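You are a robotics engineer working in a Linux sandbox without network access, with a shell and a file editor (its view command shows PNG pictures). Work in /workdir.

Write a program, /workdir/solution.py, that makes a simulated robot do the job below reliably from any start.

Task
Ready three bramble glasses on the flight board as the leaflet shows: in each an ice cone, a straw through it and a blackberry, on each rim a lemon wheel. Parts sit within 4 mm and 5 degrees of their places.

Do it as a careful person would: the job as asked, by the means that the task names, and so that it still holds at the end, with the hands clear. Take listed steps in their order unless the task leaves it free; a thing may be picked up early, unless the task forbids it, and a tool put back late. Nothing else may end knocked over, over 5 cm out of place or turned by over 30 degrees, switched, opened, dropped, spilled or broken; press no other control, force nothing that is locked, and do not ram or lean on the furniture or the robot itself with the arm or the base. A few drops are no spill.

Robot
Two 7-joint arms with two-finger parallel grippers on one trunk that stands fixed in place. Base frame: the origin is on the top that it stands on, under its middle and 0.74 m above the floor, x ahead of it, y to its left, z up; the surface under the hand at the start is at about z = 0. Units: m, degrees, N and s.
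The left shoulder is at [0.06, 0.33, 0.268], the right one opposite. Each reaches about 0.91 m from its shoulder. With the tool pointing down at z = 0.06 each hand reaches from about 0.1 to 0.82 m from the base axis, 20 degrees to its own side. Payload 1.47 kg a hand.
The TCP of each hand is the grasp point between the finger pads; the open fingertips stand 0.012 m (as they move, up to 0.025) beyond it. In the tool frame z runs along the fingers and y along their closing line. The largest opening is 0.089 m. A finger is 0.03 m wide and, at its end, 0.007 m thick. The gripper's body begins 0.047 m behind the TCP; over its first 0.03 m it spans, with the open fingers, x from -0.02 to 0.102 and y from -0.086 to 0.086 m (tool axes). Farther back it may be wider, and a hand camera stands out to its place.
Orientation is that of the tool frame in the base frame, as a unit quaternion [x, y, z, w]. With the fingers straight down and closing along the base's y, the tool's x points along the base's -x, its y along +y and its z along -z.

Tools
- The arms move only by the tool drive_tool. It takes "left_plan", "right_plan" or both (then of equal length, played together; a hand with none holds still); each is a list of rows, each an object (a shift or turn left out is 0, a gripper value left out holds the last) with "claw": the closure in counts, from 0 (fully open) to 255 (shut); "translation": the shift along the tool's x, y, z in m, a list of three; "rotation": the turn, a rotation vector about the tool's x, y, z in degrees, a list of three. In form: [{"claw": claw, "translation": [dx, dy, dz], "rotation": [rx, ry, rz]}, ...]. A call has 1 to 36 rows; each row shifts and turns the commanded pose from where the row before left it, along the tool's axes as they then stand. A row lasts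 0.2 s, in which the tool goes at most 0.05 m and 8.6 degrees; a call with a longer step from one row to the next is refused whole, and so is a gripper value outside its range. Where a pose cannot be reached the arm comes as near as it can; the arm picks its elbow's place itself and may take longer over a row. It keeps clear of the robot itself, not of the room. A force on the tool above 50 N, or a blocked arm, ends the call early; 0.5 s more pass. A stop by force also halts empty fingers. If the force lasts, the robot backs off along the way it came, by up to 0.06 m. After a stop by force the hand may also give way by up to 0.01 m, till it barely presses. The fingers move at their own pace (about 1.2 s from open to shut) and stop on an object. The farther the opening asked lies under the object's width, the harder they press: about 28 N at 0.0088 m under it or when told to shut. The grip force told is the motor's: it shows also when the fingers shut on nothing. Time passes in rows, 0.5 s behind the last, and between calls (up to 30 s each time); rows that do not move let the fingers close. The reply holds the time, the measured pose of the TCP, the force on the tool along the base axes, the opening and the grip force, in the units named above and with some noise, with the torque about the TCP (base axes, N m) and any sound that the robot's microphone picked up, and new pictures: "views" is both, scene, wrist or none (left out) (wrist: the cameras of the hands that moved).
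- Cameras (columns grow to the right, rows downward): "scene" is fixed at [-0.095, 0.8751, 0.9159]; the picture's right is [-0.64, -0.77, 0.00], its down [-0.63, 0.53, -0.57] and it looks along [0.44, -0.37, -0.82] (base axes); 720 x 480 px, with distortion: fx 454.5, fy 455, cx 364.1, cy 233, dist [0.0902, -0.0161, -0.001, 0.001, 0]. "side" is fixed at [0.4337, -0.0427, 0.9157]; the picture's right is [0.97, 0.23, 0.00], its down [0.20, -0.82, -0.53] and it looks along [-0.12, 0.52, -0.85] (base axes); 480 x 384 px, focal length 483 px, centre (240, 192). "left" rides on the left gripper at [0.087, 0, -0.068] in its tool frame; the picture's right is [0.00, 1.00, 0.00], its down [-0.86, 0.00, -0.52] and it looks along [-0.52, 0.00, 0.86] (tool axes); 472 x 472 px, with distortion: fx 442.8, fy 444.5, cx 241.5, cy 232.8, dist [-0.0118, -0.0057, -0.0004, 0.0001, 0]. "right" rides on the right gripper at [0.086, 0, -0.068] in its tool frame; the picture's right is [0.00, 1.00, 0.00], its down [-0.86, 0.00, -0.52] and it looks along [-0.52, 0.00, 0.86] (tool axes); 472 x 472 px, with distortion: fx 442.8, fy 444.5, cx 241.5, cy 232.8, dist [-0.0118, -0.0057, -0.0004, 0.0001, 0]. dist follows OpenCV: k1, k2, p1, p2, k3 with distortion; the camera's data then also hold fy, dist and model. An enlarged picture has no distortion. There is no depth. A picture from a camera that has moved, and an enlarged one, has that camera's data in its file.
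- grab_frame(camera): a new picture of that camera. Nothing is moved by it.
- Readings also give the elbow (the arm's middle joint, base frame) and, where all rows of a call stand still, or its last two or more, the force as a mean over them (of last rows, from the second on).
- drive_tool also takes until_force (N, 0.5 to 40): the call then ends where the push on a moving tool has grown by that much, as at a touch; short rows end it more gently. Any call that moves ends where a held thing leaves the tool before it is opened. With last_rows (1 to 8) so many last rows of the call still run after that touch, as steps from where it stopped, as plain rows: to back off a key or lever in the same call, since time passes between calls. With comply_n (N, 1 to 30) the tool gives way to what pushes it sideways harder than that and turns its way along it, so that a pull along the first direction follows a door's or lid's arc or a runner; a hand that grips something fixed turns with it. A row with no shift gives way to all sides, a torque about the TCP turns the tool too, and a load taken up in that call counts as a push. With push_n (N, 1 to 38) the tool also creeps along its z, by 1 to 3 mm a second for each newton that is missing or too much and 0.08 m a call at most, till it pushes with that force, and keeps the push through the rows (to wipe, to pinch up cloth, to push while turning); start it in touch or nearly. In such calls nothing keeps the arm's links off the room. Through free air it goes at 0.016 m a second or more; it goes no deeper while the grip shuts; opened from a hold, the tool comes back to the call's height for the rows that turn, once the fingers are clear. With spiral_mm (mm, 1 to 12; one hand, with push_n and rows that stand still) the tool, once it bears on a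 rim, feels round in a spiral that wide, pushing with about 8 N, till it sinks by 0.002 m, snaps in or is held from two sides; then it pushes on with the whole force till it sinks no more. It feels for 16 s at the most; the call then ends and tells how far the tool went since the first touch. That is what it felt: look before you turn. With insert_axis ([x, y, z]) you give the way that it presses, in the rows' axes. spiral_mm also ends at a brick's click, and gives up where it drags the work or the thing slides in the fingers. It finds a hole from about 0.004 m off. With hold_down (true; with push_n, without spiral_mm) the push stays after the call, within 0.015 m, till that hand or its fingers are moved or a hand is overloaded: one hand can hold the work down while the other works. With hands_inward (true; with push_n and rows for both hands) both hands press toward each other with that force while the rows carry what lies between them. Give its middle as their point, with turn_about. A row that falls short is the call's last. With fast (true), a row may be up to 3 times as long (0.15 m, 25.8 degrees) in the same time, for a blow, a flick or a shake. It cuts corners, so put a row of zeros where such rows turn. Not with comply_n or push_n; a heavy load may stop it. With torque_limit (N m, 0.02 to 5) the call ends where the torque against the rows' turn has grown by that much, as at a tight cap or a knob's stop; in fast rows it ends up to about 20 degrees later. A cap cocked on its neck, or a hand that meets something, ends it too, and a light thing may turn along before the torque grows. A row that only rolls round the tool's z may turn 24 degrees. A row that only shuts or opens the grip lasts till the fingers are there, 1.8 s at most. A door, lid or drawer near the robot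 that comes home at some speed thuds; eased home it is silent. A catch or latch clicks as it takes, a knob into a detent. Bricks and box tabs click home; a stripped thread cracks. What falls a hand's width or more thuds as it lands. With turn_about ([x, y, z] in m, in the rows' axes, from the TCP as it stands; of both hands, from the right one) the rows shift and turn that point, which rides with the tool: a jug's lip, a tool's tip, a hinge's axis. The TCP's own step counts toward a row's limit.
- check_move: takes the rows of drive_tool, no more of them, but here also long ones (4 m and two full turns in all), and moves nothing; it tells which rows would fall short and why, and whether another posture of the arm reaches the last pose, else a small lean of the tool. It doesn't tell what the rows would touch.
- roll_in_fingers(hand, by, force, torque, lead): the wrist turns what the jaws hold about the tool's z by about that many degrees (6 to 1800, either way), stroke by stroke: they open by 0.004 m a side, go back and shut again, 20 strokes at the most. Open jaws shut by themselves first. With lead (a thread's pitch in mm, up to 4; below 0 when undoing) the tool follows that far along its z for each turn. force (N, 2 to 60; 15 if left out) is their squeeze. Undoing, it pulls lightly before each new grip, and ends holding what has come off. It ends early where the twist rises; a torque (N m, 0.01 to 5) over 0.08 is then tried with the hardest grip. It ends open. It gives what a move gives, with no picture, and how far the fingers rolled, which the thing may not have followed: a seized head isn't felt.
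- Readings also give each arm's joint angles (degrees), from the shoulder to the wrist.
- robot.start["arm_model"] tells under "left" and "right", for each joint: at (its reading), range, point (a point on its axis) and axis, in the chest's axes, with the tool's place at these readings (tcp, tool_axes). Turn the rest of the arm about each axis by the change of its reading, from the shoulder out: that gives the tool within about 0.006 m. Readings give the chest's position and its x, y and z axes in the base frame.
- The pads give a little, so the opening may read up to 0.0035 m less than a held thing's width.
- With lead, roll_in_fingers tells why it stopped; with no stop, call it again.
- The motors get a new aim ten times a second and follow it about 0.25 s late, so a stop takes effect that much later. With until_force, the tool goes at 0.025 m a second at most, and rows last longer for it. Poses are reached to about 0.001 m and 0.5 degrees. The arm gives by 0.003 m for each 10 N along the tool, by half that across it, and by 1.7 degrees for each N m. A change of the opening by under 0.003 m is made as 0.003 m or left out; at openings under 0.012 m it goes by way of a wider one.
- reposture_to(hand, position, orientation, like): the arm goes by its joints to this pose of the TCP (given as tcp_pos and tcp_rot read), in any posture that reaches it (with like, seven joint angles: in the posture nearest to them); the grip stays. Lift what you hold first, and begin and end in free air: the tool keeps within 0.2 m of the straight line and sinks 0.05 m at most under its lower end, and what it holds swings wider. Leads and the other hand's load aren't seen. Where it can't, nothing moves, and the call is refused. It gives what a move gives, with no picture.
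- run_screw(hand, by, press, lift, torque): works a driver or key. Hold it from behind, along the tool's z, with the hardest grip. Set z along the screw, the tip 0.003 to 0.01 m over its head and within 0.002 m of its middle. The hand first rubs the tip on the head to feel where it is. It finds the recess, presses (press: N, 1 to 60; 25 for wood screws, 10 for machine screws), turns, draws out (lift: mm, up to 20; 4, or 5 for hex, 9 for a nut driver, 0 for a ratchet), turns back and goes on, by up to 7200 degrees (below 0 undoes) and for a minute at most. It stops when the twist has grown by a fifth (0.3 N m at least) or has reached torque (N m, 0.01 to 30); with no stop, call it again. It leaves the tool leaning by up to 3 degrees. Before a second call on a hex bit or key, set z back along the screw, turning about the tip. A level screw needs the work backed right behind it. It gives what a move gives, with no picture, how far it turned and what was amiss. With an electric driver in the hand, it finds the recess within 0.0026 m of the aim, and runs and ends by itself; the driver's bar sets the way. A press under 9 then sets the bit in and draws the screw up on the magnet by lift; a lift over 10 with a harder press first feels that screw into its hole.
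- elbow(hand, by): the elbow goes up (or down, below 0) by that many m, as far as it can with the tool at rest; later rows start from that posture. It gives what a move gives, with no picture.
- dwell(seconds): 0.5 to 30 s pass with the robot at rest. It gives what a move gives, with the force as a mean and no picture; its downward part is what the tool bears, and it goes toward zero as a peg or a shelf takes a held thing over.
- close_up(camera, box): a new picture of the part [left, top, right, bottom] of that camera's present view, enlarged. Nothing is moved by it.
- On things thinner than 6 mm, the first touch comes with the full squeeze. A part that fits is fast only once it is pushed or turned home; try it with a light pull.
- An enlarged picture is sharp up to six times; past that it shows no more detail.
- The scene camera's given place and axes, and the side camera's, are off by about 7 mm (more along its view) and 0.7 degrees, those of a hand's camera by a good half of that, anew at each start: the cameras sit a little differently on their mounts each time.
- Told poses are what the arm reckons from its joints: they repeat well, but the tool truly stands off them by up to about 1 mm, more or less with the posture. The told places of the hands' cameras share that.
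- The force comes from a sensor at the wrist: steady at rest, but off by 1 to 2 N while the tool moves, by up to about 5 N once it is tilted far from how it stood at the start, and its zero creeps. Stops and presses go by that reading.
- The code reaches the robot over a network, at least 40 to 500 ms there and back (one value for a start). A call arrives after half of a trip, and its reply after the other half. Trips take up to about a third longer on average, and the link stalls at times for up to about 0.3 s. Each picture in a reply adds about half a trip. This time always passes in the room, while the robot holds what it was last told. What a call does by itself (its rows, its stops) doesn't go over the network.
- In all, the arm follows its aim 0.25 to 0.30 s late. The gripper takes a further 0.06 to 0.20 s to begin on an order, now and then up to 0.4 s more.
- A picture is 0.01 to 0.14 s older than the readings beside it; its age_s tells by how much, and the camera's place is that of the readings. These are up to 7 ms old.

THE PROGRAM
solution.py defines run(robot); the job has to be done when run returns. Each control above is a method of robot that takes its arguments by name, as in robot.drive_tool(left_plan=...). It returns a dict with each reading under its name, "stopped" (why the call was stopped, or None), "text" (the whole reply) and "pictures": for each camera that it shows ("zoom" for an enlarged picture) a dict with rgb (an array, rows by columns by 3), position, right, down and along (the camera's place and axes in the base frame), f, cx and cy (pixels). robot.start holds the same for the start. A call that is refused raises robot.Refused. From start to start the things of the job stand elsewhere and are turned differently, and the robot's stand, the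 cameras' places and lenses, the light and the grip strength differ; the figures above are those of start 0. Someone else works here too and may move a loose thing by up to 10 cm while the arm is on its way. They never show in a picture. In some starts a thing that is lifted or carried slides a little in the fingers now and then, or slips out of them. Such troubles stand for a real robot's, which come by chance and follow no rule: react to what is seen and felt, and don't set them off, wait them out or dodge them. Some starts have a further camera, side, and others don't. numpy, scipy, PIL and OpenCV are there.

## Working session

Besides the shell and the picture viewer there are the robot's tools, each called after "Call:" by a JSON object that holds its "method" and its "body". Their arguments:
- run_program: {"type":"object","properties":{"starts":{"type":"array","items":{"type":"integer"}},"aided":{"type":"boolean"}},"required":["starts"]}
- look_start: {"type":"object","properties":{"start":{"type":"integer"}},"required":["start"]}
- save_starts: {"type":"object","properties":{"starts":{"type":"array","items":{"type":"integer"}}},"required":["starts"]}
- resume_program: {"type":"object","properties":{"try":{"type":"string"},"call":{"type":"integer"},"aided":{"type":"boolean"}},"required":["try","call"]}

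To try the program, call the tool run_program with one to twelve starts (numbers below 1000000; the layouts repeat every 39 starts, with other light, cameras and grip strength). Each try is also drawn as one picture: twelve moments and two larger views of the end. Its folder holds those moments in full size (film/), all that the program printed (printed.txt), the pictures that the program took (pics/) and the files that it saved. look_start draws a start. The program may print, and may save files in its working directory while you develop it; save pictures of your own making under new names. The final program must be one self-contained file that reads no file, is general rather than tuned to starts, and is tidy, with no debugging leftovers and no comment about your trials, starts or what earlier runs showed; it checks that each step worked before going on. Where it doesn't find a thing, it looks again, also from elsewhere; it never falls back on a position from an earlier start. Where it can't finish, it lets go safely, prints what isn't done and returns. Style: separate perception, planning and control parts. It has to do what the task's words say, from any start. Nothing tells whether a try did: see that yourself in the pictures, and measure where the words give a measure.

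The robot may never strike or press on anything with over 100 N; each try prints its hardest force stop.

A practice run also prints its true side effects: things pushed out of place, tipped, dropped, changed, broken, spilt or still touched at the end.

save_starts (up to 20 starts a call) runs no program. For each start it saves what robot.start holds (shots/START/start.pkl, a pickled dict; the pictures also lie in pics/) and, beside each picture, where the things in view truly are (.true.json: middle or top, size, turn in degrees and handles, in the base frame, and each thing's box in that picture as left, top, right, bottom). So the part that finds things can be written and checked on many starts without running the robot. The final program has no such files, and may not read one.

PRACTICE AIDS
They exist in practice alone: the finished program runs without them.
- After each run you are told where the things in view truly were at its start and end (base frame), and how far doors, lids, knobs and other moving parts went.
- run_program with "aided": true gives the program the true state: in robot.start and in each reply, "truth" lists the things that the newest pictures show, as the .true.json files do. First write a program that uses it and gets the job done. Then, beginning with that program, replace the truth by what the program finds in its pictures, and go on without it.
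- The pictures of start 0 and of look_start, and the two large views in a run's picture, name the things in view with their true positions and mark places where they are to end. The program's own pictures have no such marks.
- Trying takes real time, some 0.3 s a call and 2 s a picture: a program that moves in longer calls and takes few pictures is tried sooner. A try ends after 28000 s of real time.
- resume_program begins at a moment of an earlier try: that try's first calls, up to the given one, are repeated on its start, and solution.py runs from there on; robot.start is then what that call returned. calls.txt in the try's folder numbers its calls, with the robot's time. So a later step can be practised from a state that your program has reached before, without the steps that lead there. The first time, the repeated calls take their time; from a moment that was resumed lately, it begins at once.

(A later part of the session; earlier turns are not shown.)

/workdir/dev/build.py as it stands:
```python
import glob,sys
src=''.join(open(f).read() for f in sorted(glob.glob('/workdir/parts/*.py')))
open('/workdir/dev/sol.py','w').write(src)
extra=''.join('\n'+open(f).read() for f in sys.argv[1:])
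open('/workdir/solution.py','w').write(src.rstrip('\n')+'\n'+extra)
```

```bash
cd /workdir && cat parts/40_control.py dev/debug.py dev/l.sh dev/s.sh dev/ed.py
```

```text
# ======================================================================================
# Control: one arm with its gripper and camera
# ======================================================================================

class Setback(Exception):
    """A step did not go as planned."""


class NoWay(Setback):
    """The arm cannot get to the work."""

    def __init__(self):
        super().__init__("the arm finds no way there")


class Refusal(Setback):
    """The robot has refused a call; nothing has moved."""


class Dropped(Setback):
    """The held part has left the fingers."""


class Missing(Setback):
    """A thing is not where it was believed to be."""

    def __init__(self, kind):
        super().__init__(f"a {kind.name} was not found")
        self.kind = kind


class Rig:
    """The robot and its newest readings."""

    def __init__(self, robot):
        self.robot, self.reply = robot, robot.start

    def call(self, control, **arguments):
        try:
            reply = getattr(self.robot, control)(**arguments)
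        except self.robot.Refused as refusal:
            raise Refusal(f"{control} was refused: {refusal}") from None
        self.reply = {**self.reply, **reply}
        if "left the tool" in (reply.get("stopped") or ""):
            raise Dropped("the part has slipped out of the fingers")
        return reply


class Hand:
    MAX_ROWS, ROW_TIME = 36, 0.2

    def __init__(self, rig, side):
        self.rig, self.side = rig, side
        self.camera = Camera()

    def reading(self, name):
        return np.array(self.rig.reply[f"{self.side}_{name}"], float)

    @property
    def pos(self):
        return self.reading("tcp_pos")

    @property
    def rot(self):
        return Rotation.from_quat(self.reading("tcp_rot")).as_matrix()

    @property
    def pose(self):
        return Pose(self.pos, self.rot)

    @property
    def posture(self):
        return np.radians(self.reading("joint angles"))

    @property
    def opening(self):
        return float(self.reading("opening"))

    @property
    def squeeze(self):
        return float(self.reading("finger_force"))

    def drive(self, rows, **options):
        """Plays the rows; returns why they were stopped, or None."""
        for first in range(0, len(rows), self.MAX_ROWS):
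            plan = {f"{self.side}_plan": rows[first:first + self.MAX_ROWS]}
            stopped = self.rig.call("drive_tool", **plan, **options)["stopped"]
            if stopped:
                return stopped
        return None

    def rows_through(self, poses, speed):
        """Rows along straight lines through the poses, easing in and out of each."""
        rows, pos, rot = [], self.pos, self.rot
        for goal, goal_rot in poses:
            shift, turn = goal - pos, rotvec_of(rot.T @ goal_rot)
            count = int(np.ceil(max(np.linalg.norm(shift) / (speed * self.ROW_TIME), np.linalg.norm(turn) / 0.13, 1)))
            shares = np.r_[0.5, np.ones(count - 1), 0.5] if count > 1 else np.ones(1)
            for share in shares / shares.sum():
                rows.append({"translation": (share * shift @ rot).tolist(),
                             "rotation": np.degrees(share * turn).tolist()})
                rot = rot @ matrix_of(share * turn)
            pos = goal
        return rows

    def move_through(self, poses, speed=0.15):
        stopped = self.drive(self.rows_through(poses, speed))
        if stopped:
            raise Setback(f"the {self.side} hand was stopped: {stopped}")

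    def move(self, pos, rot=None, speed=0.15):
        self.move_through([(pos, self.rot if rot is None else rot)], speed)

    def settle_at(self, pos, rot, speed=0.1):
        """Moves, and trims what is left of the error."""
        for _ in range(3):
            self.move(pos, rot, speed)
            if np.linalg.norm(self.pos - pos) < 0.0003 and np.linalg.norm(rotvec_of(self.rot.T @ rot)) < 0.002:
                return
        if np.linalg.norm(self.pos - pos) > 0.002:
            raise Setback(f"the {self.side} hand does not reach its aim")

    def settle_finely(self, pos, rot, direction):
        """The joints come to rest only at steps, which are about a millimetre at the tool.

        This tries one such rest after the other, till the error along the direction is small."""
        rng = np.random.default_rng(0)
        for count in range(20):
            error = self.pos - pos
            if abs(error @ direction) < 0.0001 + 0.00001 * count and np.linalg.norm(error) < 0.0009:
                return
            self.move(pos + np.cross(direction, rng.uniform(-0.0005, 0.0005, 3)), rot @ rot_z(rng.uniform(-0.01, 0.01)), 0.02)

    def feel_toward(self, pos, force, speed=0.02):
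        """Moves till the push on the tool has grown by `force`; tells whether it has."""
        return bool(self.drive(self.rows_through([(pos, self.rot)], speed), until_force=force))

    def bearing_side(self, depth):
        """Presses the load lightly on what it has touched, about `depth` under the TCP, and lifts it clear again.

        Returns the level direction in which the point of touch lies."""
        pos, force, moment = self.pos, self.reading("wrist_force"), self.reading("moment")
        self.move(pos - 0.0015 * UP, speed=0.01)
        force, moment = self.reading("wrist_force") - force, self.reading("moment") - moment
        self.move(pos + 0.002 * UP, speed=0.02)
        return unit(np.cross(UP, moment + depth * np.cross(UP, force)) + 1e-9)

    @staticmethod
    def claw(opening):
        return float(255 * (1 - np.clip(opening / FULL_OPENING, 0, 1)))

    def set_opening(self, opening):
        self.drive([{"claw": self.claw(opening)}])
        return self.opening

    def close_on(self, asks, enough):
        """Asks for one opening after the other till the squeeze is enough, so that soft parts are not dented."""
        for count, ask in enumerate(asks):
            if count:
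                self.set_opening(max(ask + 0.006, 0.013))   # small changes of the opening are not carried out
            self.set_opening(ask)
            if self.squeeze >= enough:
                return

    def close_gently(self, narrowest, widest, enough):
        """Closes on a soft part whose width lies between these two.

        The jaws come to rest only at steps a millimetre apart, and press hard on a thing that is a whole step wider.
        So each try goes to a step just under the last opening that was too wide; where none lies, the jaws are
        turned round in mid-stroke, which shifts the steps."""
        step, wide, too_wide = 0.001, widest + 0.013, widest
        for _ in range(60):
            rests = np.array([self.set_opening(wide - less) for less in (0.001, 0.005, 0.009, 0.004)])
            phase = np.angle(np.exp(2j * np.pi * rests / step).mean()) / (2 * np.pi)
            aim = step * (np.floor(too_wide / step - 0.2 - phase) + phase)
            if aim > too_wide - 0.75 * step:
                self.set_opening(aim + 0.35 * step)
                if self.squeeze >= enough or aim < narrowest:
                    return
                too_wide = aim
            self.drive([{"claw": self.claw(wide - 0.01 * (k % 2 == 0)), "translation": [0, 0, 0.0002 * (-1) ** k]}
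                        for k in range(6)])

    def reposture(self, posture):
        origins, axes = link_frames(self.side, posture)
        reply = self.rig.call("reposture_to", hand=self.side, position=origins[6].tolist(),
                              orientation=Rotation.from_matrix(axes[6]).as_quat().tolist(),
                              like=np.degrees(posture).tolist())
        if reply["stopped"]:
            raise Setback(f"the {self.side} arm was stopped: {reply['stopped']}")

    def can_reach(self, poses):
        rows = self.rows_through(poses, 0.2)[:self.MAX_ROWS]
        return "fall short" not in self.rig.call("check_move", **{f"{self.side}_plan": rows})["text"]

    def view(self):
        picture = self.rig.call("grab_frame", camera=self.side)["pictures"][self.side]
        return View(self.camera, picture, self.pose, self.opening)


class Arm:
    """Takes a hand from stand to stand, clear of everything that the scene knows of."""

    def __init__(self, hand, other, scene):
        self.hand, self.other, self.scene = hand, other, scene

    def space(self, without=(), other_posture=None):
        other_posture = self.other.posture if other_posture is None else other_posture
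        centres, radii = arm_balls(self.other.side, other_posture[None], hand_balls(self.other.opening))
        return Space(self.hand.side, self.scene.room, self.scene.posts(without), np.c_[centres[0], radii])

    def travel(self, stands, load=None):
        """Goes to the first of the stands that there is a way to, and returns it. `load` is the held Part."""
        hand, balls, upright = self.hand, hand_balls(self.hand.opening), None
        if load:
            balls = np.vstack([balls, Part(load.kind, hand.pose.inverse() @ load.pose).balls()])
            upright = None if load.kind is BERRY else hand.rot.T @ UP
        for stand in stands:
            route = plan_route(self.space([load]), hand.posture, stand.posture, balls, upright)
            if route is None:
                continue
            try:
                for goal in route:
                    for posture in hops(hand.side, hand.posture, goal):
                        self.hop(posture, balls, load)
            except Refusal:
                continue
            if len(stand.path) < 2 or hand.can_reach([(place, stand.rot) for place in stand.path]):
                return stand
        raise NoWay

    def hop(self, posture, balls, load):
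        """A short move by the joints. Close to its own body the robot takes it only as rows, where it picks the
        elbow's way itself; so that way is foreseen and checked."""
        hand = self.hand
        try:
            hand.reposture(posture)
        except Refusal:
            origins, axes = link_frames(hand.side, np.linspace(hand.posture, posture, 4)[1:])
            poses, path = list(zip(origins[:, 6], axes[:, 6])), [hand.posture]
            for pos, rot in poses:
                path += list(follow(hand.side, path[-1][None], pos[None], rot[None], 6)[:, 0])
            clear = self.space([load]).gap(np.array(path[3:]), balls).min() > 0 and np.abs(path[-1] - posture).max() < 0.2
            if not clear or not hand.can_reach(poses):
                raise
            hand.move_through(poses)

    def go_to_best(self, stands, opening=None, without=(), load=None):
        balls = hand_balls(opening or self.hand.opening)
        return self.travel(best_stands(self.space(without), stands, balls, self.hand.posture), load)

    @cached_property
    def parking(self):
        """Stands out of the other arm's way, the best first."""
        places = [part.pos for part in self.scene.stock] + 3 * [station.seat for station in self.scene.stations]
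        busy = [place for place in places if level_distance(place, SHOULDER[self.other.side]) < 0.75]
        return plan_parking(self.space(), self.hand.posture, busy or [(0.3, 0.0), (0.3, -0.3)])

    def park(self):
        self.travel(self.parking)

    def look_at(self, point, distances, slants=(0.0, 0.25, 0.5), toward=None, unlike=None):
        """A view of the point, if possible from the bearing `toward`; with `unlike`, from another side than that view."""
        turns = np.radians(np.arange(0.0, 360, 30))
        if unlike:
            turns = turns[np.cos(turns - bearing(unlike.tool.rot[:, 0])) < 0.3]
        self.go_to_best(look_stands(np.asarray(point, float), distances, slants, turns, toward))
        return self.hand.view()



import pickle, sys, time, traceback
np.set_printoptions(precision=1,suppress=True,linewidth=200)
LOG=open('log.txt','w'); REC=[]; G={'n':0,'truth':[],'clock':0}
NAMES={'serving glass':GLASS,'ice cone':CONE,'purple straw':STRAW,'lemon wheel':WHEEL,'garnish blackberry':BERRY,'flight board':BOARD}
def say(*a): print('%4d'%G['n'],*a,file=LOG,flush=True)
def mm(v): return np.round(np.asarray(v,float)*1000,1)
def caller(k=2):
    f=sys._getframe(k); out=[]
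    while f and len(out)<3:
        if f.f_code.co_name not in ('measured','sight','go_to_best','wrapped','<lambda>','<listcomp>','<genexpr>','traced'): out.append(f.f_code.co_name)
        f=f.f_back
    return out
_call=Rig.call
def call(self,control,**a):
    try: r=_call(self,control,**a)
    except Refusal as e: say('   refusal',control,str(e)[:90],caller()); raise
    except Dropped: G['n']+=1; say('   DROPPED',control,self.reply['stopped'][:40],mm(self.reply[G['job'].worker.hand.side+'_tcp_pos'])); raise
    G['n']+=1; G['clock']=r.get('clock',G['clock'])
    if 'truth' in r and control=='grab_frame': G['truth']=r['truth']
    heard=[l for l in r['text'].split('\n') if 'heard' in l]
    if heard or (r['stopped'] and 'asked' not in r['stopped'] and 'it sank' not in r['stopped']): say('   !!',control,r['stopped'],heard,mm(self.reply[G['job'].worker.hand.side+'_tcp_pos']))
    if control=='check_move' and 'fall short' in r['text']: say('   short:',r['text'][:160].replace('\n',' '))
    return r
Rig.call=call
_view=Hand.view
def view(self):
    v=_view(self); v.truth=G['truth']; v.index=len(REC)
    REC.append(dict(side=self.side,n=G['n'],tag='/'.join(caller()),truth=v.truth,tool=(v.tool.pos,v.tool.rot),opening=v.opening,cam={k:x for k,x in self.rig.reply['pictures'][self.side].items() if k!='rgb'},q=self.posture,mount=self.camera.mount,wood=self.camera.wood,fits=[]))
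    return v
Hand.view=view
def err(kind,pose,truth):
    c=[t for t in truth if NAMES.get(t['name']) is kind]
    if not c: return ''
    t=min(c,key=lambda t:np.linalg.norm(t['centre']-pose.pos))
    return 'ERR %s tilt %d'%(mm(pose.pos-t['centre']),t['tilt'])+(' yaw %.0f'%np.degrees(wrap(pose.yaw-np.radians(t['yaw']),np.pi)) if kind in(WHEEL,BERRY,BOARD) else '')
def trace_fit(name):
    f=globals()[name]
    def traced(part,views,*a,**k):
        fit=f(part,views,*a,**k); who=caller()[0]; V=views if isinstance(views,list) else [views]
        if who not in ('plain_in_all','calibrate','find_standing','find_lying') and V:
            REC[V[-1].index]['fits'].append((name,part.kind.name,(part.pose.pos,part.pose.rot),(fit.pose.pos,fit.pose.rot),fit.quality))
            say('  v%d %s %s %s q %.2f sh %.2f%s moved %s tilt %.1f'%(V[-1].index,who,name[4:],part.kind.name,fit.quality,fit.shown,'' if fit.confirms(part.kind) else ' UNCONFIRMED',mm(fit.pose.pos-part.pos),np.degrees(fit.pose.tilt)),err(part.kind,fit.pose,V[-1].truth))
        return fit
    globals()[name]=traced
for name in [n for n in list(globals()) if n.startswith('fit_') and n!='fit_outline']: trace_fit(name)
def trace(cls,name,after=None,before=None):
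    if not hasattr(cls,name): return
    f=getattr(cls,name)
    def wrapped(self,*a,**k):
        if before: say(*before(self,*a,**k))
        try: r=f(self,*a,**k)
        except Setback as e: say('  SETBACK in',name,type(e).__name__,e); raise
        if after: say(*after(self,r,*a,**k))
        return r
    setattr(cls,name,wrapped)
trace(Job,'install',before=lambda s,k,st:('==',k.name,st.index,'t=%d'%G['clock']))
for name in ('take','put','put_back'): trace(Handler,name)
trace(Handler,'shift_cone',before=lambda s,st,shift,e=None:('  SHIFT',mm(shift),'again' if e else '','skews',mm(s.skews)))
trace(Hand,'settle_finely',after=lambda s,r,p,rot,d:('  fine %.2f'%((s.pos-p)@d*1000),mm(s.pos-p)))
trace(Scout,'inspect',after=lambda s,r,st,kinds:('  MISFIT',*['%s %s %.0f'%(k.name,mm(s.scene.misfit(st.parts[k],st)[0]),np.degrees(s.scene.misfit(st.parts[k],st)[1])) for k in kinds],'UNSEEN '+str([p.kind.name for p in r]) if r else ''))
trace(Scout,'find_board_again',after=lambda s,r:('board again',mm(s.scene.board.pos)))
def lost(s,r,k,*a,**kw):
    T={}
    for r in REC[-6:]:
        for t in r['truth']:
            if NAMES.get(t['name']) is k: T[tuple(t['centre'])]=t
    return ('TRUE',k.name,['%s %d'%(mm(t['centre']).round().astype(int),t['tilt']) for t in T.values()])
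trace(Job,'recover',after=lost)
trace(Scout,'orient',after=lambda s,r:('ORIENT',s.hand.side,mm(s.hand.camera.mount)))
trace(Arm,'park',after=lambda s,r:('park',s.hand.side,mm(s.hand.pos)))
_flat=flat_of
def flat_of(t,w,l):
    r=_flat(t,w,l); say('  flat %.1f lean %.0f'%(np.degrees(r),np.degrees(l)),np.round(w*1000,2).tolist()); return r
trace(Worker,'effort',after=lambda s,r,p,*a:('  eff',s.hand.side,'%.1f'%r) if caller(3)[0] in ('cost',) else ('',))
trace(Job,'garnish_effort',after=lambda s,r,d:('effort %.1f %.1f'%(d,r),))
trace(Scout,'take_stock',after=lambda s,r,k,*a,**kw:('stock',k.name,[mm(p.pos).round().tolist() for p in s.scene.stocked(k)]))
trace(Scout,'survey',after=lambda s,r:('room %.2f %.2f %.2f'%(s.room.wall_y,s.room.back_x,s.room.clutter_y),'mount',mm(s.hand.camera.mount)))
trace(Hand,'close_on',after=lambda s,r,*a:('  closed %.1f mm %.1f N lean %.0f'%(s.opening*1000,s.squeeze,np.degrees(np.arcsin(-s.rot[2,0]))),))
trace(Hand,'close_gently',after=lambda s,r,*a:('  closed %.1f mm %.1f N lean %.0f t=%d'%(s.opening*1000,s.squeeze,np.degrees(np.arcsin(-s.rot[2,0])),G['clock']),))
trace(Hand,'bearing_side',after=lambda s,r,*a:('  side',(r*100).round(),'toolx',(s.rot[:,0]*100).round()))
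trace(Hand,'move',after=lambda s,r,*a,**k:('   moved',mm(s.pos),s.reading('wrist_force'),mm(s.reading('moment'))) if caller(3)[0]=='bearing_side' else ('',))
trace(Hand,'feel_toward',after=lambda s,r,p,*a,**k:('  feel',r,mm(s.pos-p),s.reading('wrist_force'),'lean %.0f'%np.degrees(np.arcsin(-s.rot[2,0]))))
trace(Arm,'travel',after=lambda s,r,*a,**k:('  travel cost %.1f'%r.cost,caller(3)[0]) if r.cost>3 else ('',))
_say=say
def say(*a):
    if a!=('',): _say(*a)
_init=Job.__init__
def init(self,robot): _init(self,robot); G['job']=self
Job.__init__=init
_run=run
def run(robot):
    try: _run(robot)
    except Exception: say(traceback.format_exc()); print(traceback.format_exc()[-600:])
    finally:
        j=G['job']; pickle.dump(REC,open('rec.pkl','wb')); say('end t=%d cpu %d'%(G['clock'],time.process_time()))
        if j.scene.board: pickle.dump(dict(board=(j.scene.board.pos,j.scene.board.pose.yaw),direction=j.scene.direction),open('end.pkl','wb'))
        T={}
        for r in REC[-4:]:
            for t in r['truth']: T[t['name'],tuple(t['centre'])]=t
        b=[t for t in T.values() if t['name']=='flight board']
        if b and j.scene.board:
            b=b[0]; yaw=np.radians(b['yaw']); yaw+=np.pi*(np.cos(yaw-j.scene.board.pose.yaw-j.scene.direction)<0)
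            for kind in KINDS:
                out=[]
                for i in (-1,0,1):
                    f=Target(kind,b['centre']+i*SEAT_PITCH*heading(yaw),yaw).poses()[0]; c=[t for t in T.values() if NAMES.get(t['name']) is kind]
                    t=min(c,key=lambda t:np.linalg.norm(t['centre']-f.pos),default=None)
                    out.append('none' if t is None else '%s %d'%(mm(t['centre']-f.pos).round().astype(int),t['tilt'])+('/%.0f'%np.degrees(wrap(np.radians(t['yaw'])-f.yaw,np.pi)) if kind in(WHEEL,BERRY) else ''))
                say('FINAL',kind.name.ljust(12),*out)
#!/bin/bash
# notable events only
for d in "$@"; do for r in /workdir/runs/$d*; do echo "## $(basename $r)"; python3 - $r/log.txt <<'P'
import sys,re
out=''; cur=''; ev=[]
def flush():
    global out,ev
    if ev: out+='\n'+cur+' '+' '.join(ev[:7])+(' ...%d more'%(len(ev)-7) if len(ev)>7 else '')
    ev=[]
worst={}; last=''
for l in open(sys.argv[1]):
    n,l=l[:5].strip(),re.sub(r'\s+',' ',l[5:].strip()).replace('[ ','[').replace(' ]',']')
    if l.startswith('=='): flush(); cur=n+' '+re.sub(r' t=.*','',l[3:])+':'; mis=0
    elif l.startswith('FINAL'):
        flush()
        v=[[float(x) for x in m.split()] for m in re.findall(r'\[([^\]]*)\]',l)]
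        bad=len(v)<3 or any(sum(x*x for x in a)**.5>3.2 for a in v) or ('berry' not in l and any(abs(int(x))>4 for m in re.findall(r'\] (\d+)/?(-?\d+)?',l) for x in m if x))
        if bad: out+='\n'+l
    elif l.startswith('end'): flush(); out+='\n'+l
    elif l.startswith('MISFIT'):
        mis+=1
        if mis>1 and 'berry' not in l or mis>2 or 'UNSEEN' in l: ev.append('redo'+re.sub(r'MISFIT [a-z ]+','',l))
    elif re.match(r'SETBACK in (take|put|put_back|ease|recover|inspect)|!!|DROP|.*Error|UNDONE|board again|TRUE',l):
        if l!=last or True: ev.append('<'+n+' '+l.replace('SETBACK in ','').replace('Setback ','').replace('Missing ','').replace(' was not found',' n/f')[:110 if l.startswith('TRUE') else 60]+'>')
        last=l
flush()
print(out.strip('\n'))
P
done; done
#!/bin/bash
# s.sh RUN FROM TO
awk -v a=$2 -v b=$3 '$1+0>=a && $1+0<=b' /workdir/runs/$1/log.txt | sed -E 's/ +/ /g; s/\[ /[/g; s/ \]/]/g; s/ tilt 0\.0//; s/ tilt 0$//; s/ sh 1\.00//; s/(sight_load|standing) //; s/ice cone/cone/; s/lemon wheel/wheel/; s/blackberry/berry/; s/UNCONFIRMED/UNC/' | cut -c1-${4:-130}
def sub(path,a,b,n=1):
    path='/workdir/'+path; s=open(path).read(); assert s.count(a)>=1,(path,a); open(path,'w').write(s.replace(a,b,n))
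def between(path,a,b,new):
    path='/workdir/'+path; s=open(path).read(); i=s.index(a); j=s.index(b,i+1) if b else len(s); open(path,'w').write(s[:i]+new+s[j:])
```

```bash
cd /workdir && python3 dev/build.py dev/debug.py && wc -l solution.py
```

```text
2367 solution.py
```

Call:
{"method": "run_program", "body": {"starts": [34,26,17,3], "aided": true}}

```text
start 34: the program ran to its end; ended at 1334 s after 1064 calls; force stops 0; side effects: none; picture: runs/052_start34/film.png
truly, at the start (base frame, m): flight board middle [0.149, 0.166, 0.009], turned 2.0 degrees; serving glass middle [0.174, 0.021, 0.048], turned 62.0 degrees; ice cone middle [0.144, -0.175, 0.054], turned -87.0 degrees; purple straw middle [0.308, -0.32, 0.088], turned -72.0 degrees; garnish blackberry middle [0.419, 0.061, 0.013], turned 1.0 degrees; lemon wheel middle [0.449, 0.235, 0.032], turned 0.0 degrees; serving glass middle [0.333, 0.319, 0.048], turned 42.0 degrees; ice cone middle [0.234, -0.17, 0.054], turned -17.0 degrees; purple straw middle [0.35, -0.306, 0.088], turned -72.0 degrees; garnish blackberry middle [0.427, 0.016, 0.013], turned 10.0 degrees; lemon wheel middle [0.449, 0.19, 0.032], turned 0.0 degrees; serving glass middle [0.296, 0.459, 0.048], turned 39.0 degrees; ice cone middle [0.323, -0.164, 0.054], turned 53.0 degrees; purple straw middle [0.393, -0.292, 0.088], turned -72.0 degrees; garnish blackberry middle [0.436, -0.029, 0.013], turned 19.0 degrees; lemon wheel middle [0.449, 0.145, 0.032], turned 0.0 degrees
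truly, at the end (base frame, m): flight board middle [0.149, 0.166, 0.009], turned 2.0 degrees; serving glass middle [0.04, 0.161, 0.059], turned -46.0 degrees; ice cone middle [0.042, 0.163, 0.076], turned 110.0 degrees; purple straw middle [0.042, 0.162, 0.106], turned 99.0 degrees; garnish blackberry middle [0.152, 0.094, 0.008], turned -68.0 degrees; lemon wheel middle [0.227, 0.145, 0.105], turned -143.0 degrees; serving glass middle [0.15, 0.166, 0.059], turned 55.0 degrees; ice cone middle [0.151, 0.168, 0.076], turned 79.0 degrees; purple straw middle [0.152, 0.167, 0.106], turned -118.0 degrees; garnish blackberry middle [0.427, 0.016, 0.013], turned 10.0 degrees; lemon wheel middle [0.119, 0.142, 0.105], turned -143.0 degrees; serving glass middle [0.258, 0.169, 0.059], turned -48.0 degrees; ice cone middle [0.26, 0.171, 0.076], turned 79.0 degrees; purple straw middle [0.259, 0.17, 0.106], turned -111.0 degrees; garnish blackberry middle [0.436, -0.029, 0.013], turned 19.0 degrees; lemon wheel middle [0.009, 0.137, 0.105], turned -143.0 degrees

start 26: the program ran to its end; ended at 1017 s after 909 calls; force stops 0; side effects: none; picture: runs/052_start26/film.png
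truly, at the start (base frame, m): flight board middle [0.208, 0.095, 0.009], turned 119.0 degrees; serving glass middle [0.468, 0.408, 0.048], turned 141.0 degrees; ice cone middle [0.291, -0.201, 0.054], turned -90.0 degrees; purple straw middle [0.293, -0.305, 0.088], turned -121.0 degrees; garnish blackberry middle [0.411, -0.009, 0.013], turned 22.0 degrees; lemon wheel middle [0.394, 0.165, 0.032], turned -3.0 degrees; serving glass middle [0.411, 0.268, 0.048], turned -49.0 degrees; ice cone middle [0.381, -0.201, 0.054], turned -20.0 degrees; purple straw middle [0.332, -0.328, 0.088], turned -121.0 degrees; garnish blackberry middle [0.436, -0.048, 0.013], turned 31.0 degrees; lemon wheel middle [0.392, 0.121, 0.032], turned -3.0 degrees; serving glass middle [0.215, 0.411, 0.048], turned 116.0 degrees; ice cone middle [0.471, -0.202, 0.054], turned 50.0 degrees; purple straw middle [0.371, -0.352, 0.088], turned -121.0 degrees; garnish blackberry middle [0.46, -0.087, 0.013], turned 40.0 degrees; lemon wheel middle [0.389, 0.076, 0.032], turned -3.0 degrees
truly, at the end (base frame, m): flight board middle [0.208, 0.095, 0.009], turned 119.0 degrees; serving glass middle [0.263, -0.002, 0.059], turned 125.0 degrees; ice cone middle [0.154, 0.193, 0.076], turned 44.0 degrees; purple straw middle [0.153, 0.193, 0.106], turned 27.0 degrees; garnish blackberry middle [0.127, 0.193, 0.086], turned 88.0 degrees; lemon wheel middle [0.189, 0.175, 0.105], turned -27.0 degrees; serving glass middle [0.208, 0.094, 0.059], turned -45.0 degrees; ice cone middle [0.208, 0.094, 0.076], turned 16.0 degrees; purple straw middle [0.207, 0.094, 0.106], turned -16.0 degrees; garnish blackberry middle [0.182, 0.094, 0.086], turned 89.0 degrees; lemon wheel middle [0.297, -0.02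, 0.105], turned -27.0 degrees; serving glass middle [0.155, 0.193, 0.059], turned 55.0 degrees; ice cone middle [0.262, -0.001, 0.076], turned 46.0 degrees; purple straw middle [0.261, -0.002, 0.106], turned -32.0 degrees; garnish blackberry middle [0.236, -0.002, 0.086], turned 91.0 degrees; lemon wheel middle [0.243, 0.077, 0.105], turned -27.0 degrees

start 17: the program ran to its end; ended at 1249 s after 911 calls; force stops 0; side effects: none; picture: runs/052_start17/film.png
truly, at the start (base frame, m): flight board middle [0.214, 0.549, 0.009], turned 23.0 degrees; serving glass middle [0.265, 0.783, 0.048], turned 107.0 degrees; ice cone middle [0.284, 0.284, 0.054], turned -87.0 degrees; purple straw middle [0.245, 0.13, 0.088], turned -72.0 degrees; garnish blackberry middle [0.461, 0.491, 0.013], turned -6.0 degrees; lemon wheel middle [0.447, 0.662, 0.032], turned 6.0 degrees; serving glass middle [0.468, 0.771, 0.048], turned -139.0 degrees; ice cone middle [0.374, 0.289, 0.054], turned -17.0 degrees; purple straw middle [0.288, 0.144, 0.088], turned -72.0 degrees; garnish blackberry middle [0.464, 0.445, 0.013], turned 3.0 degrees; lemon wheel middle [0.452, 0.617, 0.032], turned 6.0 degrees; serving glass middle [0.505, 0.897, 0.048], turned 98.0 degrees; ice cone middle [0.464, 0.294, 0.054], turned 53.0 degrees; purple straw middle [0.331, 0.158, 0.088], turned -72.0 degrees; garnish blackberry middle [0.467, 0.4, 0.013], turned 12.0 degrees; lemon wheel middle [0.457, 0.572, 0.032], turned 6.0 degrees
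truly, at the end (base frame, m): flight board middle [0.214, 0.549, 0.009], turned 23.0 degrees; serving glass middle [0.112, 0.505, 0.059], turned 145.0 degrees; ice cone middle [0.112, 0.505, 0.076], turned -21.0 degrees; purple straw middle [0.112, 0.504, 0.106], turned -8.0 degrees; garnish blackberry middle [0.109, 0.478, 0.086], turned -2.0 degrees; lemon wheel middle [0.338, 0.626, 0.105], turned 58.0 degrees; serving glass middle [0.215, 0.551, 0.059], turned 155.0 degrees; ice cone middle [0.215, 0.55, 0.076], turned 9.0 degrees; purple straw middle [0.315, 0.592, 0.106], turned -2.0 degrees; garnish blackberry middle [0.213, 0.524, 0.087], turned -13.0 degrees; lemon wheel middle [0.236, 0.584, 0.105], turned 57.0 degrees; serving glass middle [0.316, 0.593, 0.059], turned 61.0 degrees; ice cone middle [0.315, 0.593, 0.076], turned 100.0 degrees; purple straw middle [0.215, 0.549, 0.106], turned -4.0 degrees; garnish blackberry middle [0.314, 0.567, 0.084], turned -6.0 degrees; lemon wheel middle [0.132, 0.538, 0.105], turned 57.0 degrees

start 3: the program ran to its end; ended at 1460 s after 1116 calls; force stops 0; side effects: none; picture: runs/052_start3/film.png
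truly, at the start (base frame, m): flight board middle [0.268, 0.226, 0.009], turned 90.0 degrees; serving glass middle [0.089, 0.462, 0.048], turned 22.0 degrees; ice cone middle [0.255, -0.021, 0.054], turned -92.0 degrees; purple straw middle [0.264, -0.154, 0.088], turned -70.0 degrees; garnish blackberry middle [0.387, 0.176, 0.013], turned 15.0 degrees; lemon wheel middle [0.443, 0.359, 0.032], turned -16.0 degrees; serving glass middle [0.419, 0.491, 0.048], turned -44.0 degrees; ice cone middle [0.345, -0.025, 0.054], turned -22.0 degrees; purple straw middle [0.306, -0.138, 0.088], turned -70.0 degrees; garnish blackberry middle [0.407, 0.135, 0.013], turned 24.0 degrees; lemon wheel middle [0.43, 0.316, 0.032], turned -16.0 degrees; serving glass middle [0.254, 0.528, 0.048], turned -88.0 degrees; ice cone middle [0.435, -0.029, 0.054], turned 48.0 degrees; purple straw middle [0.348, -0.123, 0.088], turned -70.0 degrees; garnish blackberry middle [0.426, 0.093, 0.013], turned 33.0 degrees; lemon wheel middle [0.417, 0.273, 0.032], turned -16.0 degrees
truly, at the end (base frame, m): flight board middle [0.268, 0.226, 0.009], turned 90.0 degrees; serving glass middle [0.268, 0.228, 0.059], turned -98.0 degrees; ice cone middle [0.27, 0.335, 0.076], turned -73.0 degrees; purple straw middle [0.271, 0.115, 0.106], turned -60.0 degrees; garnish blackberry middle [0.292, 0.322, 0.087], turned 68.0 degrees; lemon wheel middle [0.247, 0.147, 0.105], turned -56.0 degrees; serving glass middle [0.27, 0.115, 0.059], turned -159.0 degrees; ice cone middle [0.267, 0.227, 0.076], turned 16.0 degrees; purple straw middle [0.268, 0.227, 0.106], turned -34.0 degrees; garnish blackberry middle [0.291, 0.214, 0.084], turned 66.0 degrees; lemon wheel middle [0.246, 0.26, 0.105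], turned -56.0 degrees; serving glass middle [0.269, 0.336, 0.059], turned -148.0 degrees; ice cone middle [0.27, 0.115, 0.076], turned 46.0 degrees; purple straw middle [0.271, 0.335, 0.106], turned -15.0 degrees; garnish blackberry middle [0.294, 0.103, 0.087], turned 61.0 degrees; lemon wheel middle [0.248, 0.369, 0.105], turned -56.0 degrees
```

```bash
cd /workdir && dev/l.sh 052; grep -n "== black" runs/052_start34/log.txt
```

```text
## 052_start17
end t=1248 cpu 53
FINAL blackberry [-1 -1 1] 35/4 [2 2 2] 39/-7 [1 2 -1] 18/-0
## 052_start26
end t=1017 cpu 59
## 052_start3
279 ice cone 0: <290 take a ice cone n/f> <296 TRUE ice cone ['[272 335 76] 0', '[345 -25 54] 0', '[435 -29 54] 0', '[315 -25 54] 0']>
440 straw 1: redo[1.2 -0.4 -0.5] 0 ice cone [0.1 -0.1 0.2] 0
497 straw 0: redo[-0.5 -0.8 -0.1] 0 ice cone [-0.1 0.1 0.6] 0
553 straw -1: redo[0.8 1.3 -0.1] 0 ice cone [-0. 0.2 0.2] 0
810 blackberry 0: redo[-0.2 -0.6 0.5] 0 blackberry [-0.5 -0.5 -1.5] 15
end t=1459 cpu 65
## 052_start34
475 straw -1: redo[-0.9 -0.6 -0.4] 1 ice cone [0.8 -0.6 -0.] 0
539 straw 0: redo[0.5 -1.1 -0.8] 0 ice cone [0. -0.3 0.1] 0
690 lemon wheel 0: <692 !! reposture_to stopped (left hand): the arm was blocked (up> <692 take the left arm was stopped: stopped (left hand): the arm > <694 TRUE lemon wheel ['[449 235 32] 0', '[449 190 32] 0', '[449 144 32] 0', '[448 144 123] 0', '[9 138 166] 0', '[>
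782 blackberry -1: <839 !! reposture_to stopped (left hand): the arm was blocked (up> <839 put the left arm was stopped: stopped (left hand): the arm w> <849 TRUE blackberry ['[419 61 13] 0', '[427 16 13] 0', '[436 -29 13] 0', '[418 61 13] 0', '[418 61 103] 0', '[419 > <892 !! reposture_to stopped (left hand): the arm was blocked (up> <892 put the left arm was stopped: stopped (left hand): the arm w> <902 TRUE blackberry ['[419 61 103] 0', '[427 16 13] 0', '[436 -29 13] 0', '[418 60 13] 0', '[417 60 13] 0', '[417 > <939 !! reposture_to stopped (left hand): the arm was blocked (up> ...10 more
1024 blackberry 0: <1025 take NoWay the arm finds no way there> <1027 TRUE blackberry ['[152 94 8] 62', '[427 16 13] 0', '[436 -29 13] 0']> <1028 take NoWay the arm finds no way there> <1030 TRUE blackberry ['[152 94 8] 62', '[427 16 13] 0', '[436 -29 13] 0']> <1031 take NoWay the arm finds no way there> <1033 TRUE blackberry ['[152 94 8] 62', '[427 16 13] 0', '[436 -29 13] 0']> <1034 take NoWay the arm finds no way there> ...5 more
1042 blackberry 1: <1043 take NoWay the arm finds no way there> <1045 TRUE blackberry ['[152 94 8] 62', '[427 16 13] 0', '[436 -29 13] 0']> <1046 take NoWay the arm finds no way there> <1048 TRUE blackberry ['[152 94 8] 62', '[427 16 13] 0', '[436 -29 13] 0']> <1049 take NoWay the arm finds no way there> <1051 TRUE blackberry ['[152 94 8] 62', '[427 16 13] 0', '[436 -29 13] 0']> <1052 take NoWay the arm finds no way there> ...5 more
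end t=1333 cpu 78
FINAL blackberry [-119 -100 -77] 62/-42 [-9 -96 -77] 62/-42 [101 -92 -77] 62/-42
298: 782 == blackberry -1 t=971
380:1024 == blackberry 0 t=1292
411:1042 == blackberry 1 t=1311
```

```bash
cd /workdir && dev/s.sh 052_start34 680 700 220; echo ...; dev/s.sh 052_start34 782 850 220;  echo ...; dev/s.sh 052_start34 930 1028 200 | grep -v "^ *[0-9]* v" 
```

```text
 682 feel True [-0.4 -0.8 6.4] [-0.3 0.3 0.1] lean 0
 690 v147 inspect freely glass q 0.70 sh 0.77 moved [0.2 0.1 0.] ERR [0.6 1.2 0.]
 690 v147 inspect freely wheel q 0.39 moved [1. -0.3 -0.1] tilt 0.7 ERR [0.8 1.1 -0.1] tilt 3 yaw 0
 690 MISFIT wheel [0.8 -0.4 -0.1] 1 
 690 == wheel 0 t=867
 690 eff left 3.2
 690 eff right 2.3
 692 !! reposture_to stopped (left hand): the arm was blocked (upper arm on something outside); the commanded pose is now the measured one [] [35.8 135.8 254.2]
 692 SETBACK in travel Setback the left arm was stopped: stopped (left hand): the arm was blocked (upper arm on something outside); the commanded pose is now the measured one
 692 SETBACK in take Setback the left arm was stopped: stopped (left hand): the arm was blocked (upper arm on something outside); the commanded pose is now the measured one
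 694 TRUE wheel ['[449 235 32] 0', '[449 190 32] 0', '[449 144 32] 0', '[448 144 123] 0', '[9 138 166] 0', '[10 138 133] 0', '[9 137 105] 3']
 694 eff left 3.2
 694 eff right 2.3
 699 travel cost 3.2 approach
...
 782 v163 inspect freely glass q 0.72 sh 0.78 moved [0.3 -0.2 -0.1] ERR [0.2 0.7 -0.1]
 782 v163 inspect freely wheel q 0.39 moved [0.8 -0.6 0.2] tilt 0.9 ERR [-0. 0.5 0.2] tilt 3 yaw -0
 782 MISFIT wheel [0.5 -0.4 0.3] 1 
 782 == berry -1 t=971
 782 eff left 8.3
 782 eff right 30.0
 785 travel cost 8.3 approach
 789 v164 approach berry q 0.72 moved [-0.9 -0.4 0.] ERR [-0.9 0.2 0.] tilt 0 yaw -2
 793 v165 approach berry q 0.55 moved [0.2 0.2 0.] ERR [-0.7 0.4 0.] tilt 0 yaw -2
 797 feel False [0.1 1.1 0.2] [-0.1 -0.6 -0.1] lean -15
 833 closed 22.4 mm 0.7 N lean -15 t=1044
 834 v166 take gripped berry q 0.49 sh 0.86 moved [-0.2 0. 0.] ERR [0.1 0.4 0.] tilt 0 yaw -1
 836 v167 held berry q 0.60 sh 0.82 moved [-0. 0. -0.3] ERR [-0.2 0.2 -0.5] tilt 0 yaw -1
 839 !! reposture_to stopped (left hand): the arm was blocked (upper arm on something outside); the commanded pose is now the measured one [] [139.1 40.2 396.7]
 839 SETBACK in travel Setback the left arm was stopped: stopped (left hand): the arm was blocked (upper arm on something outside); the commanded pose is now the measured one
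 839 SETBACK in put Setback the left arm was stopped: stopped (left hand): the arm was blocked (upper arm on something outside); the commanded pose is now the measured one
 843 v168 held berry q 0.61 sh 0.82 moved [0.1 -0. -0.2] tilt 0.2 ERR [-0.3 0.7 0.1] tilt 0 yaw -1
 847 feel True [-0.6 -1.3 1.6] [-0.5 -0.8 -0.2] lean -15
 849 TRUE berry ['[419 61 13] 0', '[427 16 13] 0', '[436 -29 13] 0', '[418 61 13] 0', '[418 61 103] 0', '[419 61 103] 0']
 849 eff left 8.1
 849 eff right 30.0
...
 933 closed 22.4 mm 0.6 N lean -15 t=1174
 939 !! reposture_to stopped (left hand): the arm was blocked (upper arm on something outside); the commanded pose is now the measured one [] [127.9 42.5 392.8]
 939 SETBACK in travel Setback the left arm was stopped: stopped (left hand): the arm was blocked (upper arm on something outside); the commanded pose is now the measured one
 939 SETBACK in put Setback the left arm was stopped: stopped (left hand): the arm was blocked (upper arm on something outside); the commanded pose is now the measured one
 947 feel False [-0.3 -0.1 1.4] [-0.4 -1. -0.8] lean -16
 949 TRUE berry ['[418 60 103] 0', '[427 16 13] 0', '[436 -29 13] 0', '[418 59 13] 0', '[419 60 104] 0', '[418 59 103] 0']
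 949 eff left 8.3
 949 eff right 30.0
 952 travel cost 8.3 approach
 964 feel False [0.4 0.4 -0.1] [-0.5 -0.9 -0.3] lean -15
 969 closed 22.4 mm 0.6 N lean -15 t=1217
 973 !! reposture_to None ['heard: thud'] [198.5 24.2 208.1]
 974 refusal reposture_to reposture_to was refused: it found no way there; nothing moved ['reposture', 'hop', 'travel']
 977 travel cost 7.6 put
 979 !! drive_tool stopped in row 4 (left hand): the arm was blocked (upper arm on something outside); the commanded pose is now the measured one [] [48.2 183.9 159.4]
 979 SETBACK in move Setback the left hand was stopped: stopped in row 4 (left hand): the arm was blocked (upper arm on something outside); the commanded pose is now the measured one
 979 SETBACK in put Setback the left hand was stopped: stopped in row 4 (left hand): the arm was blocked (upper arm on something outside); the commanded pose is now the measured one
 989 feel True [0.4 -0.8 0.8] [-0.7 -1. 0.2] lean -15
 991 TRUE berry ['[417 59 13] 0', '[427 16 13] 0', '[436 -29 13] 0', '[417 59 104] 0', '[152 94 8] 62']
 991 eff left 8.4
 991 eff right 30.0
 994 travel cost 8.4 approach
 998 SETBACK in take Missing a berry was not found
1021 stock berry [[436.0, -29.0, 13.0], [428.0, 16.0, 13.0], [153.0, 94.0, 13.0]]
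1021 TRUE berry ['[152 94 8] 62', '[427 16 13] 0', '[436 -29 13] 0']
1021 eff left 30.0
1021 eff right 30.0
1022 SETBACK in travel NoWay the arm finds no way there
1022 SETBACK in take NoWay the arm finds no way there
1024 TRUE berry ['[152 94 8] 62', '[427 16 13] 0', '[436 -29 13] 0']
1024 == berry 0 t=1292
1024 eff left 30.0
1024 eff right 30.0
1025 SETBACK in travel NoWay the arm finds no way there
1025 SETBACK in take NoWay the arm finds no way there
1027 TRUE berry ['[152 94 8] 62', '[427 16 13] 0', '[436 -29 13] 0']
1027 eff left 30.0
1027 eff right 30.0
1028 SETBACK in travel NoWay the arm finds no way there
1028 SETBACK in take NoWay the arm finds no way there
```

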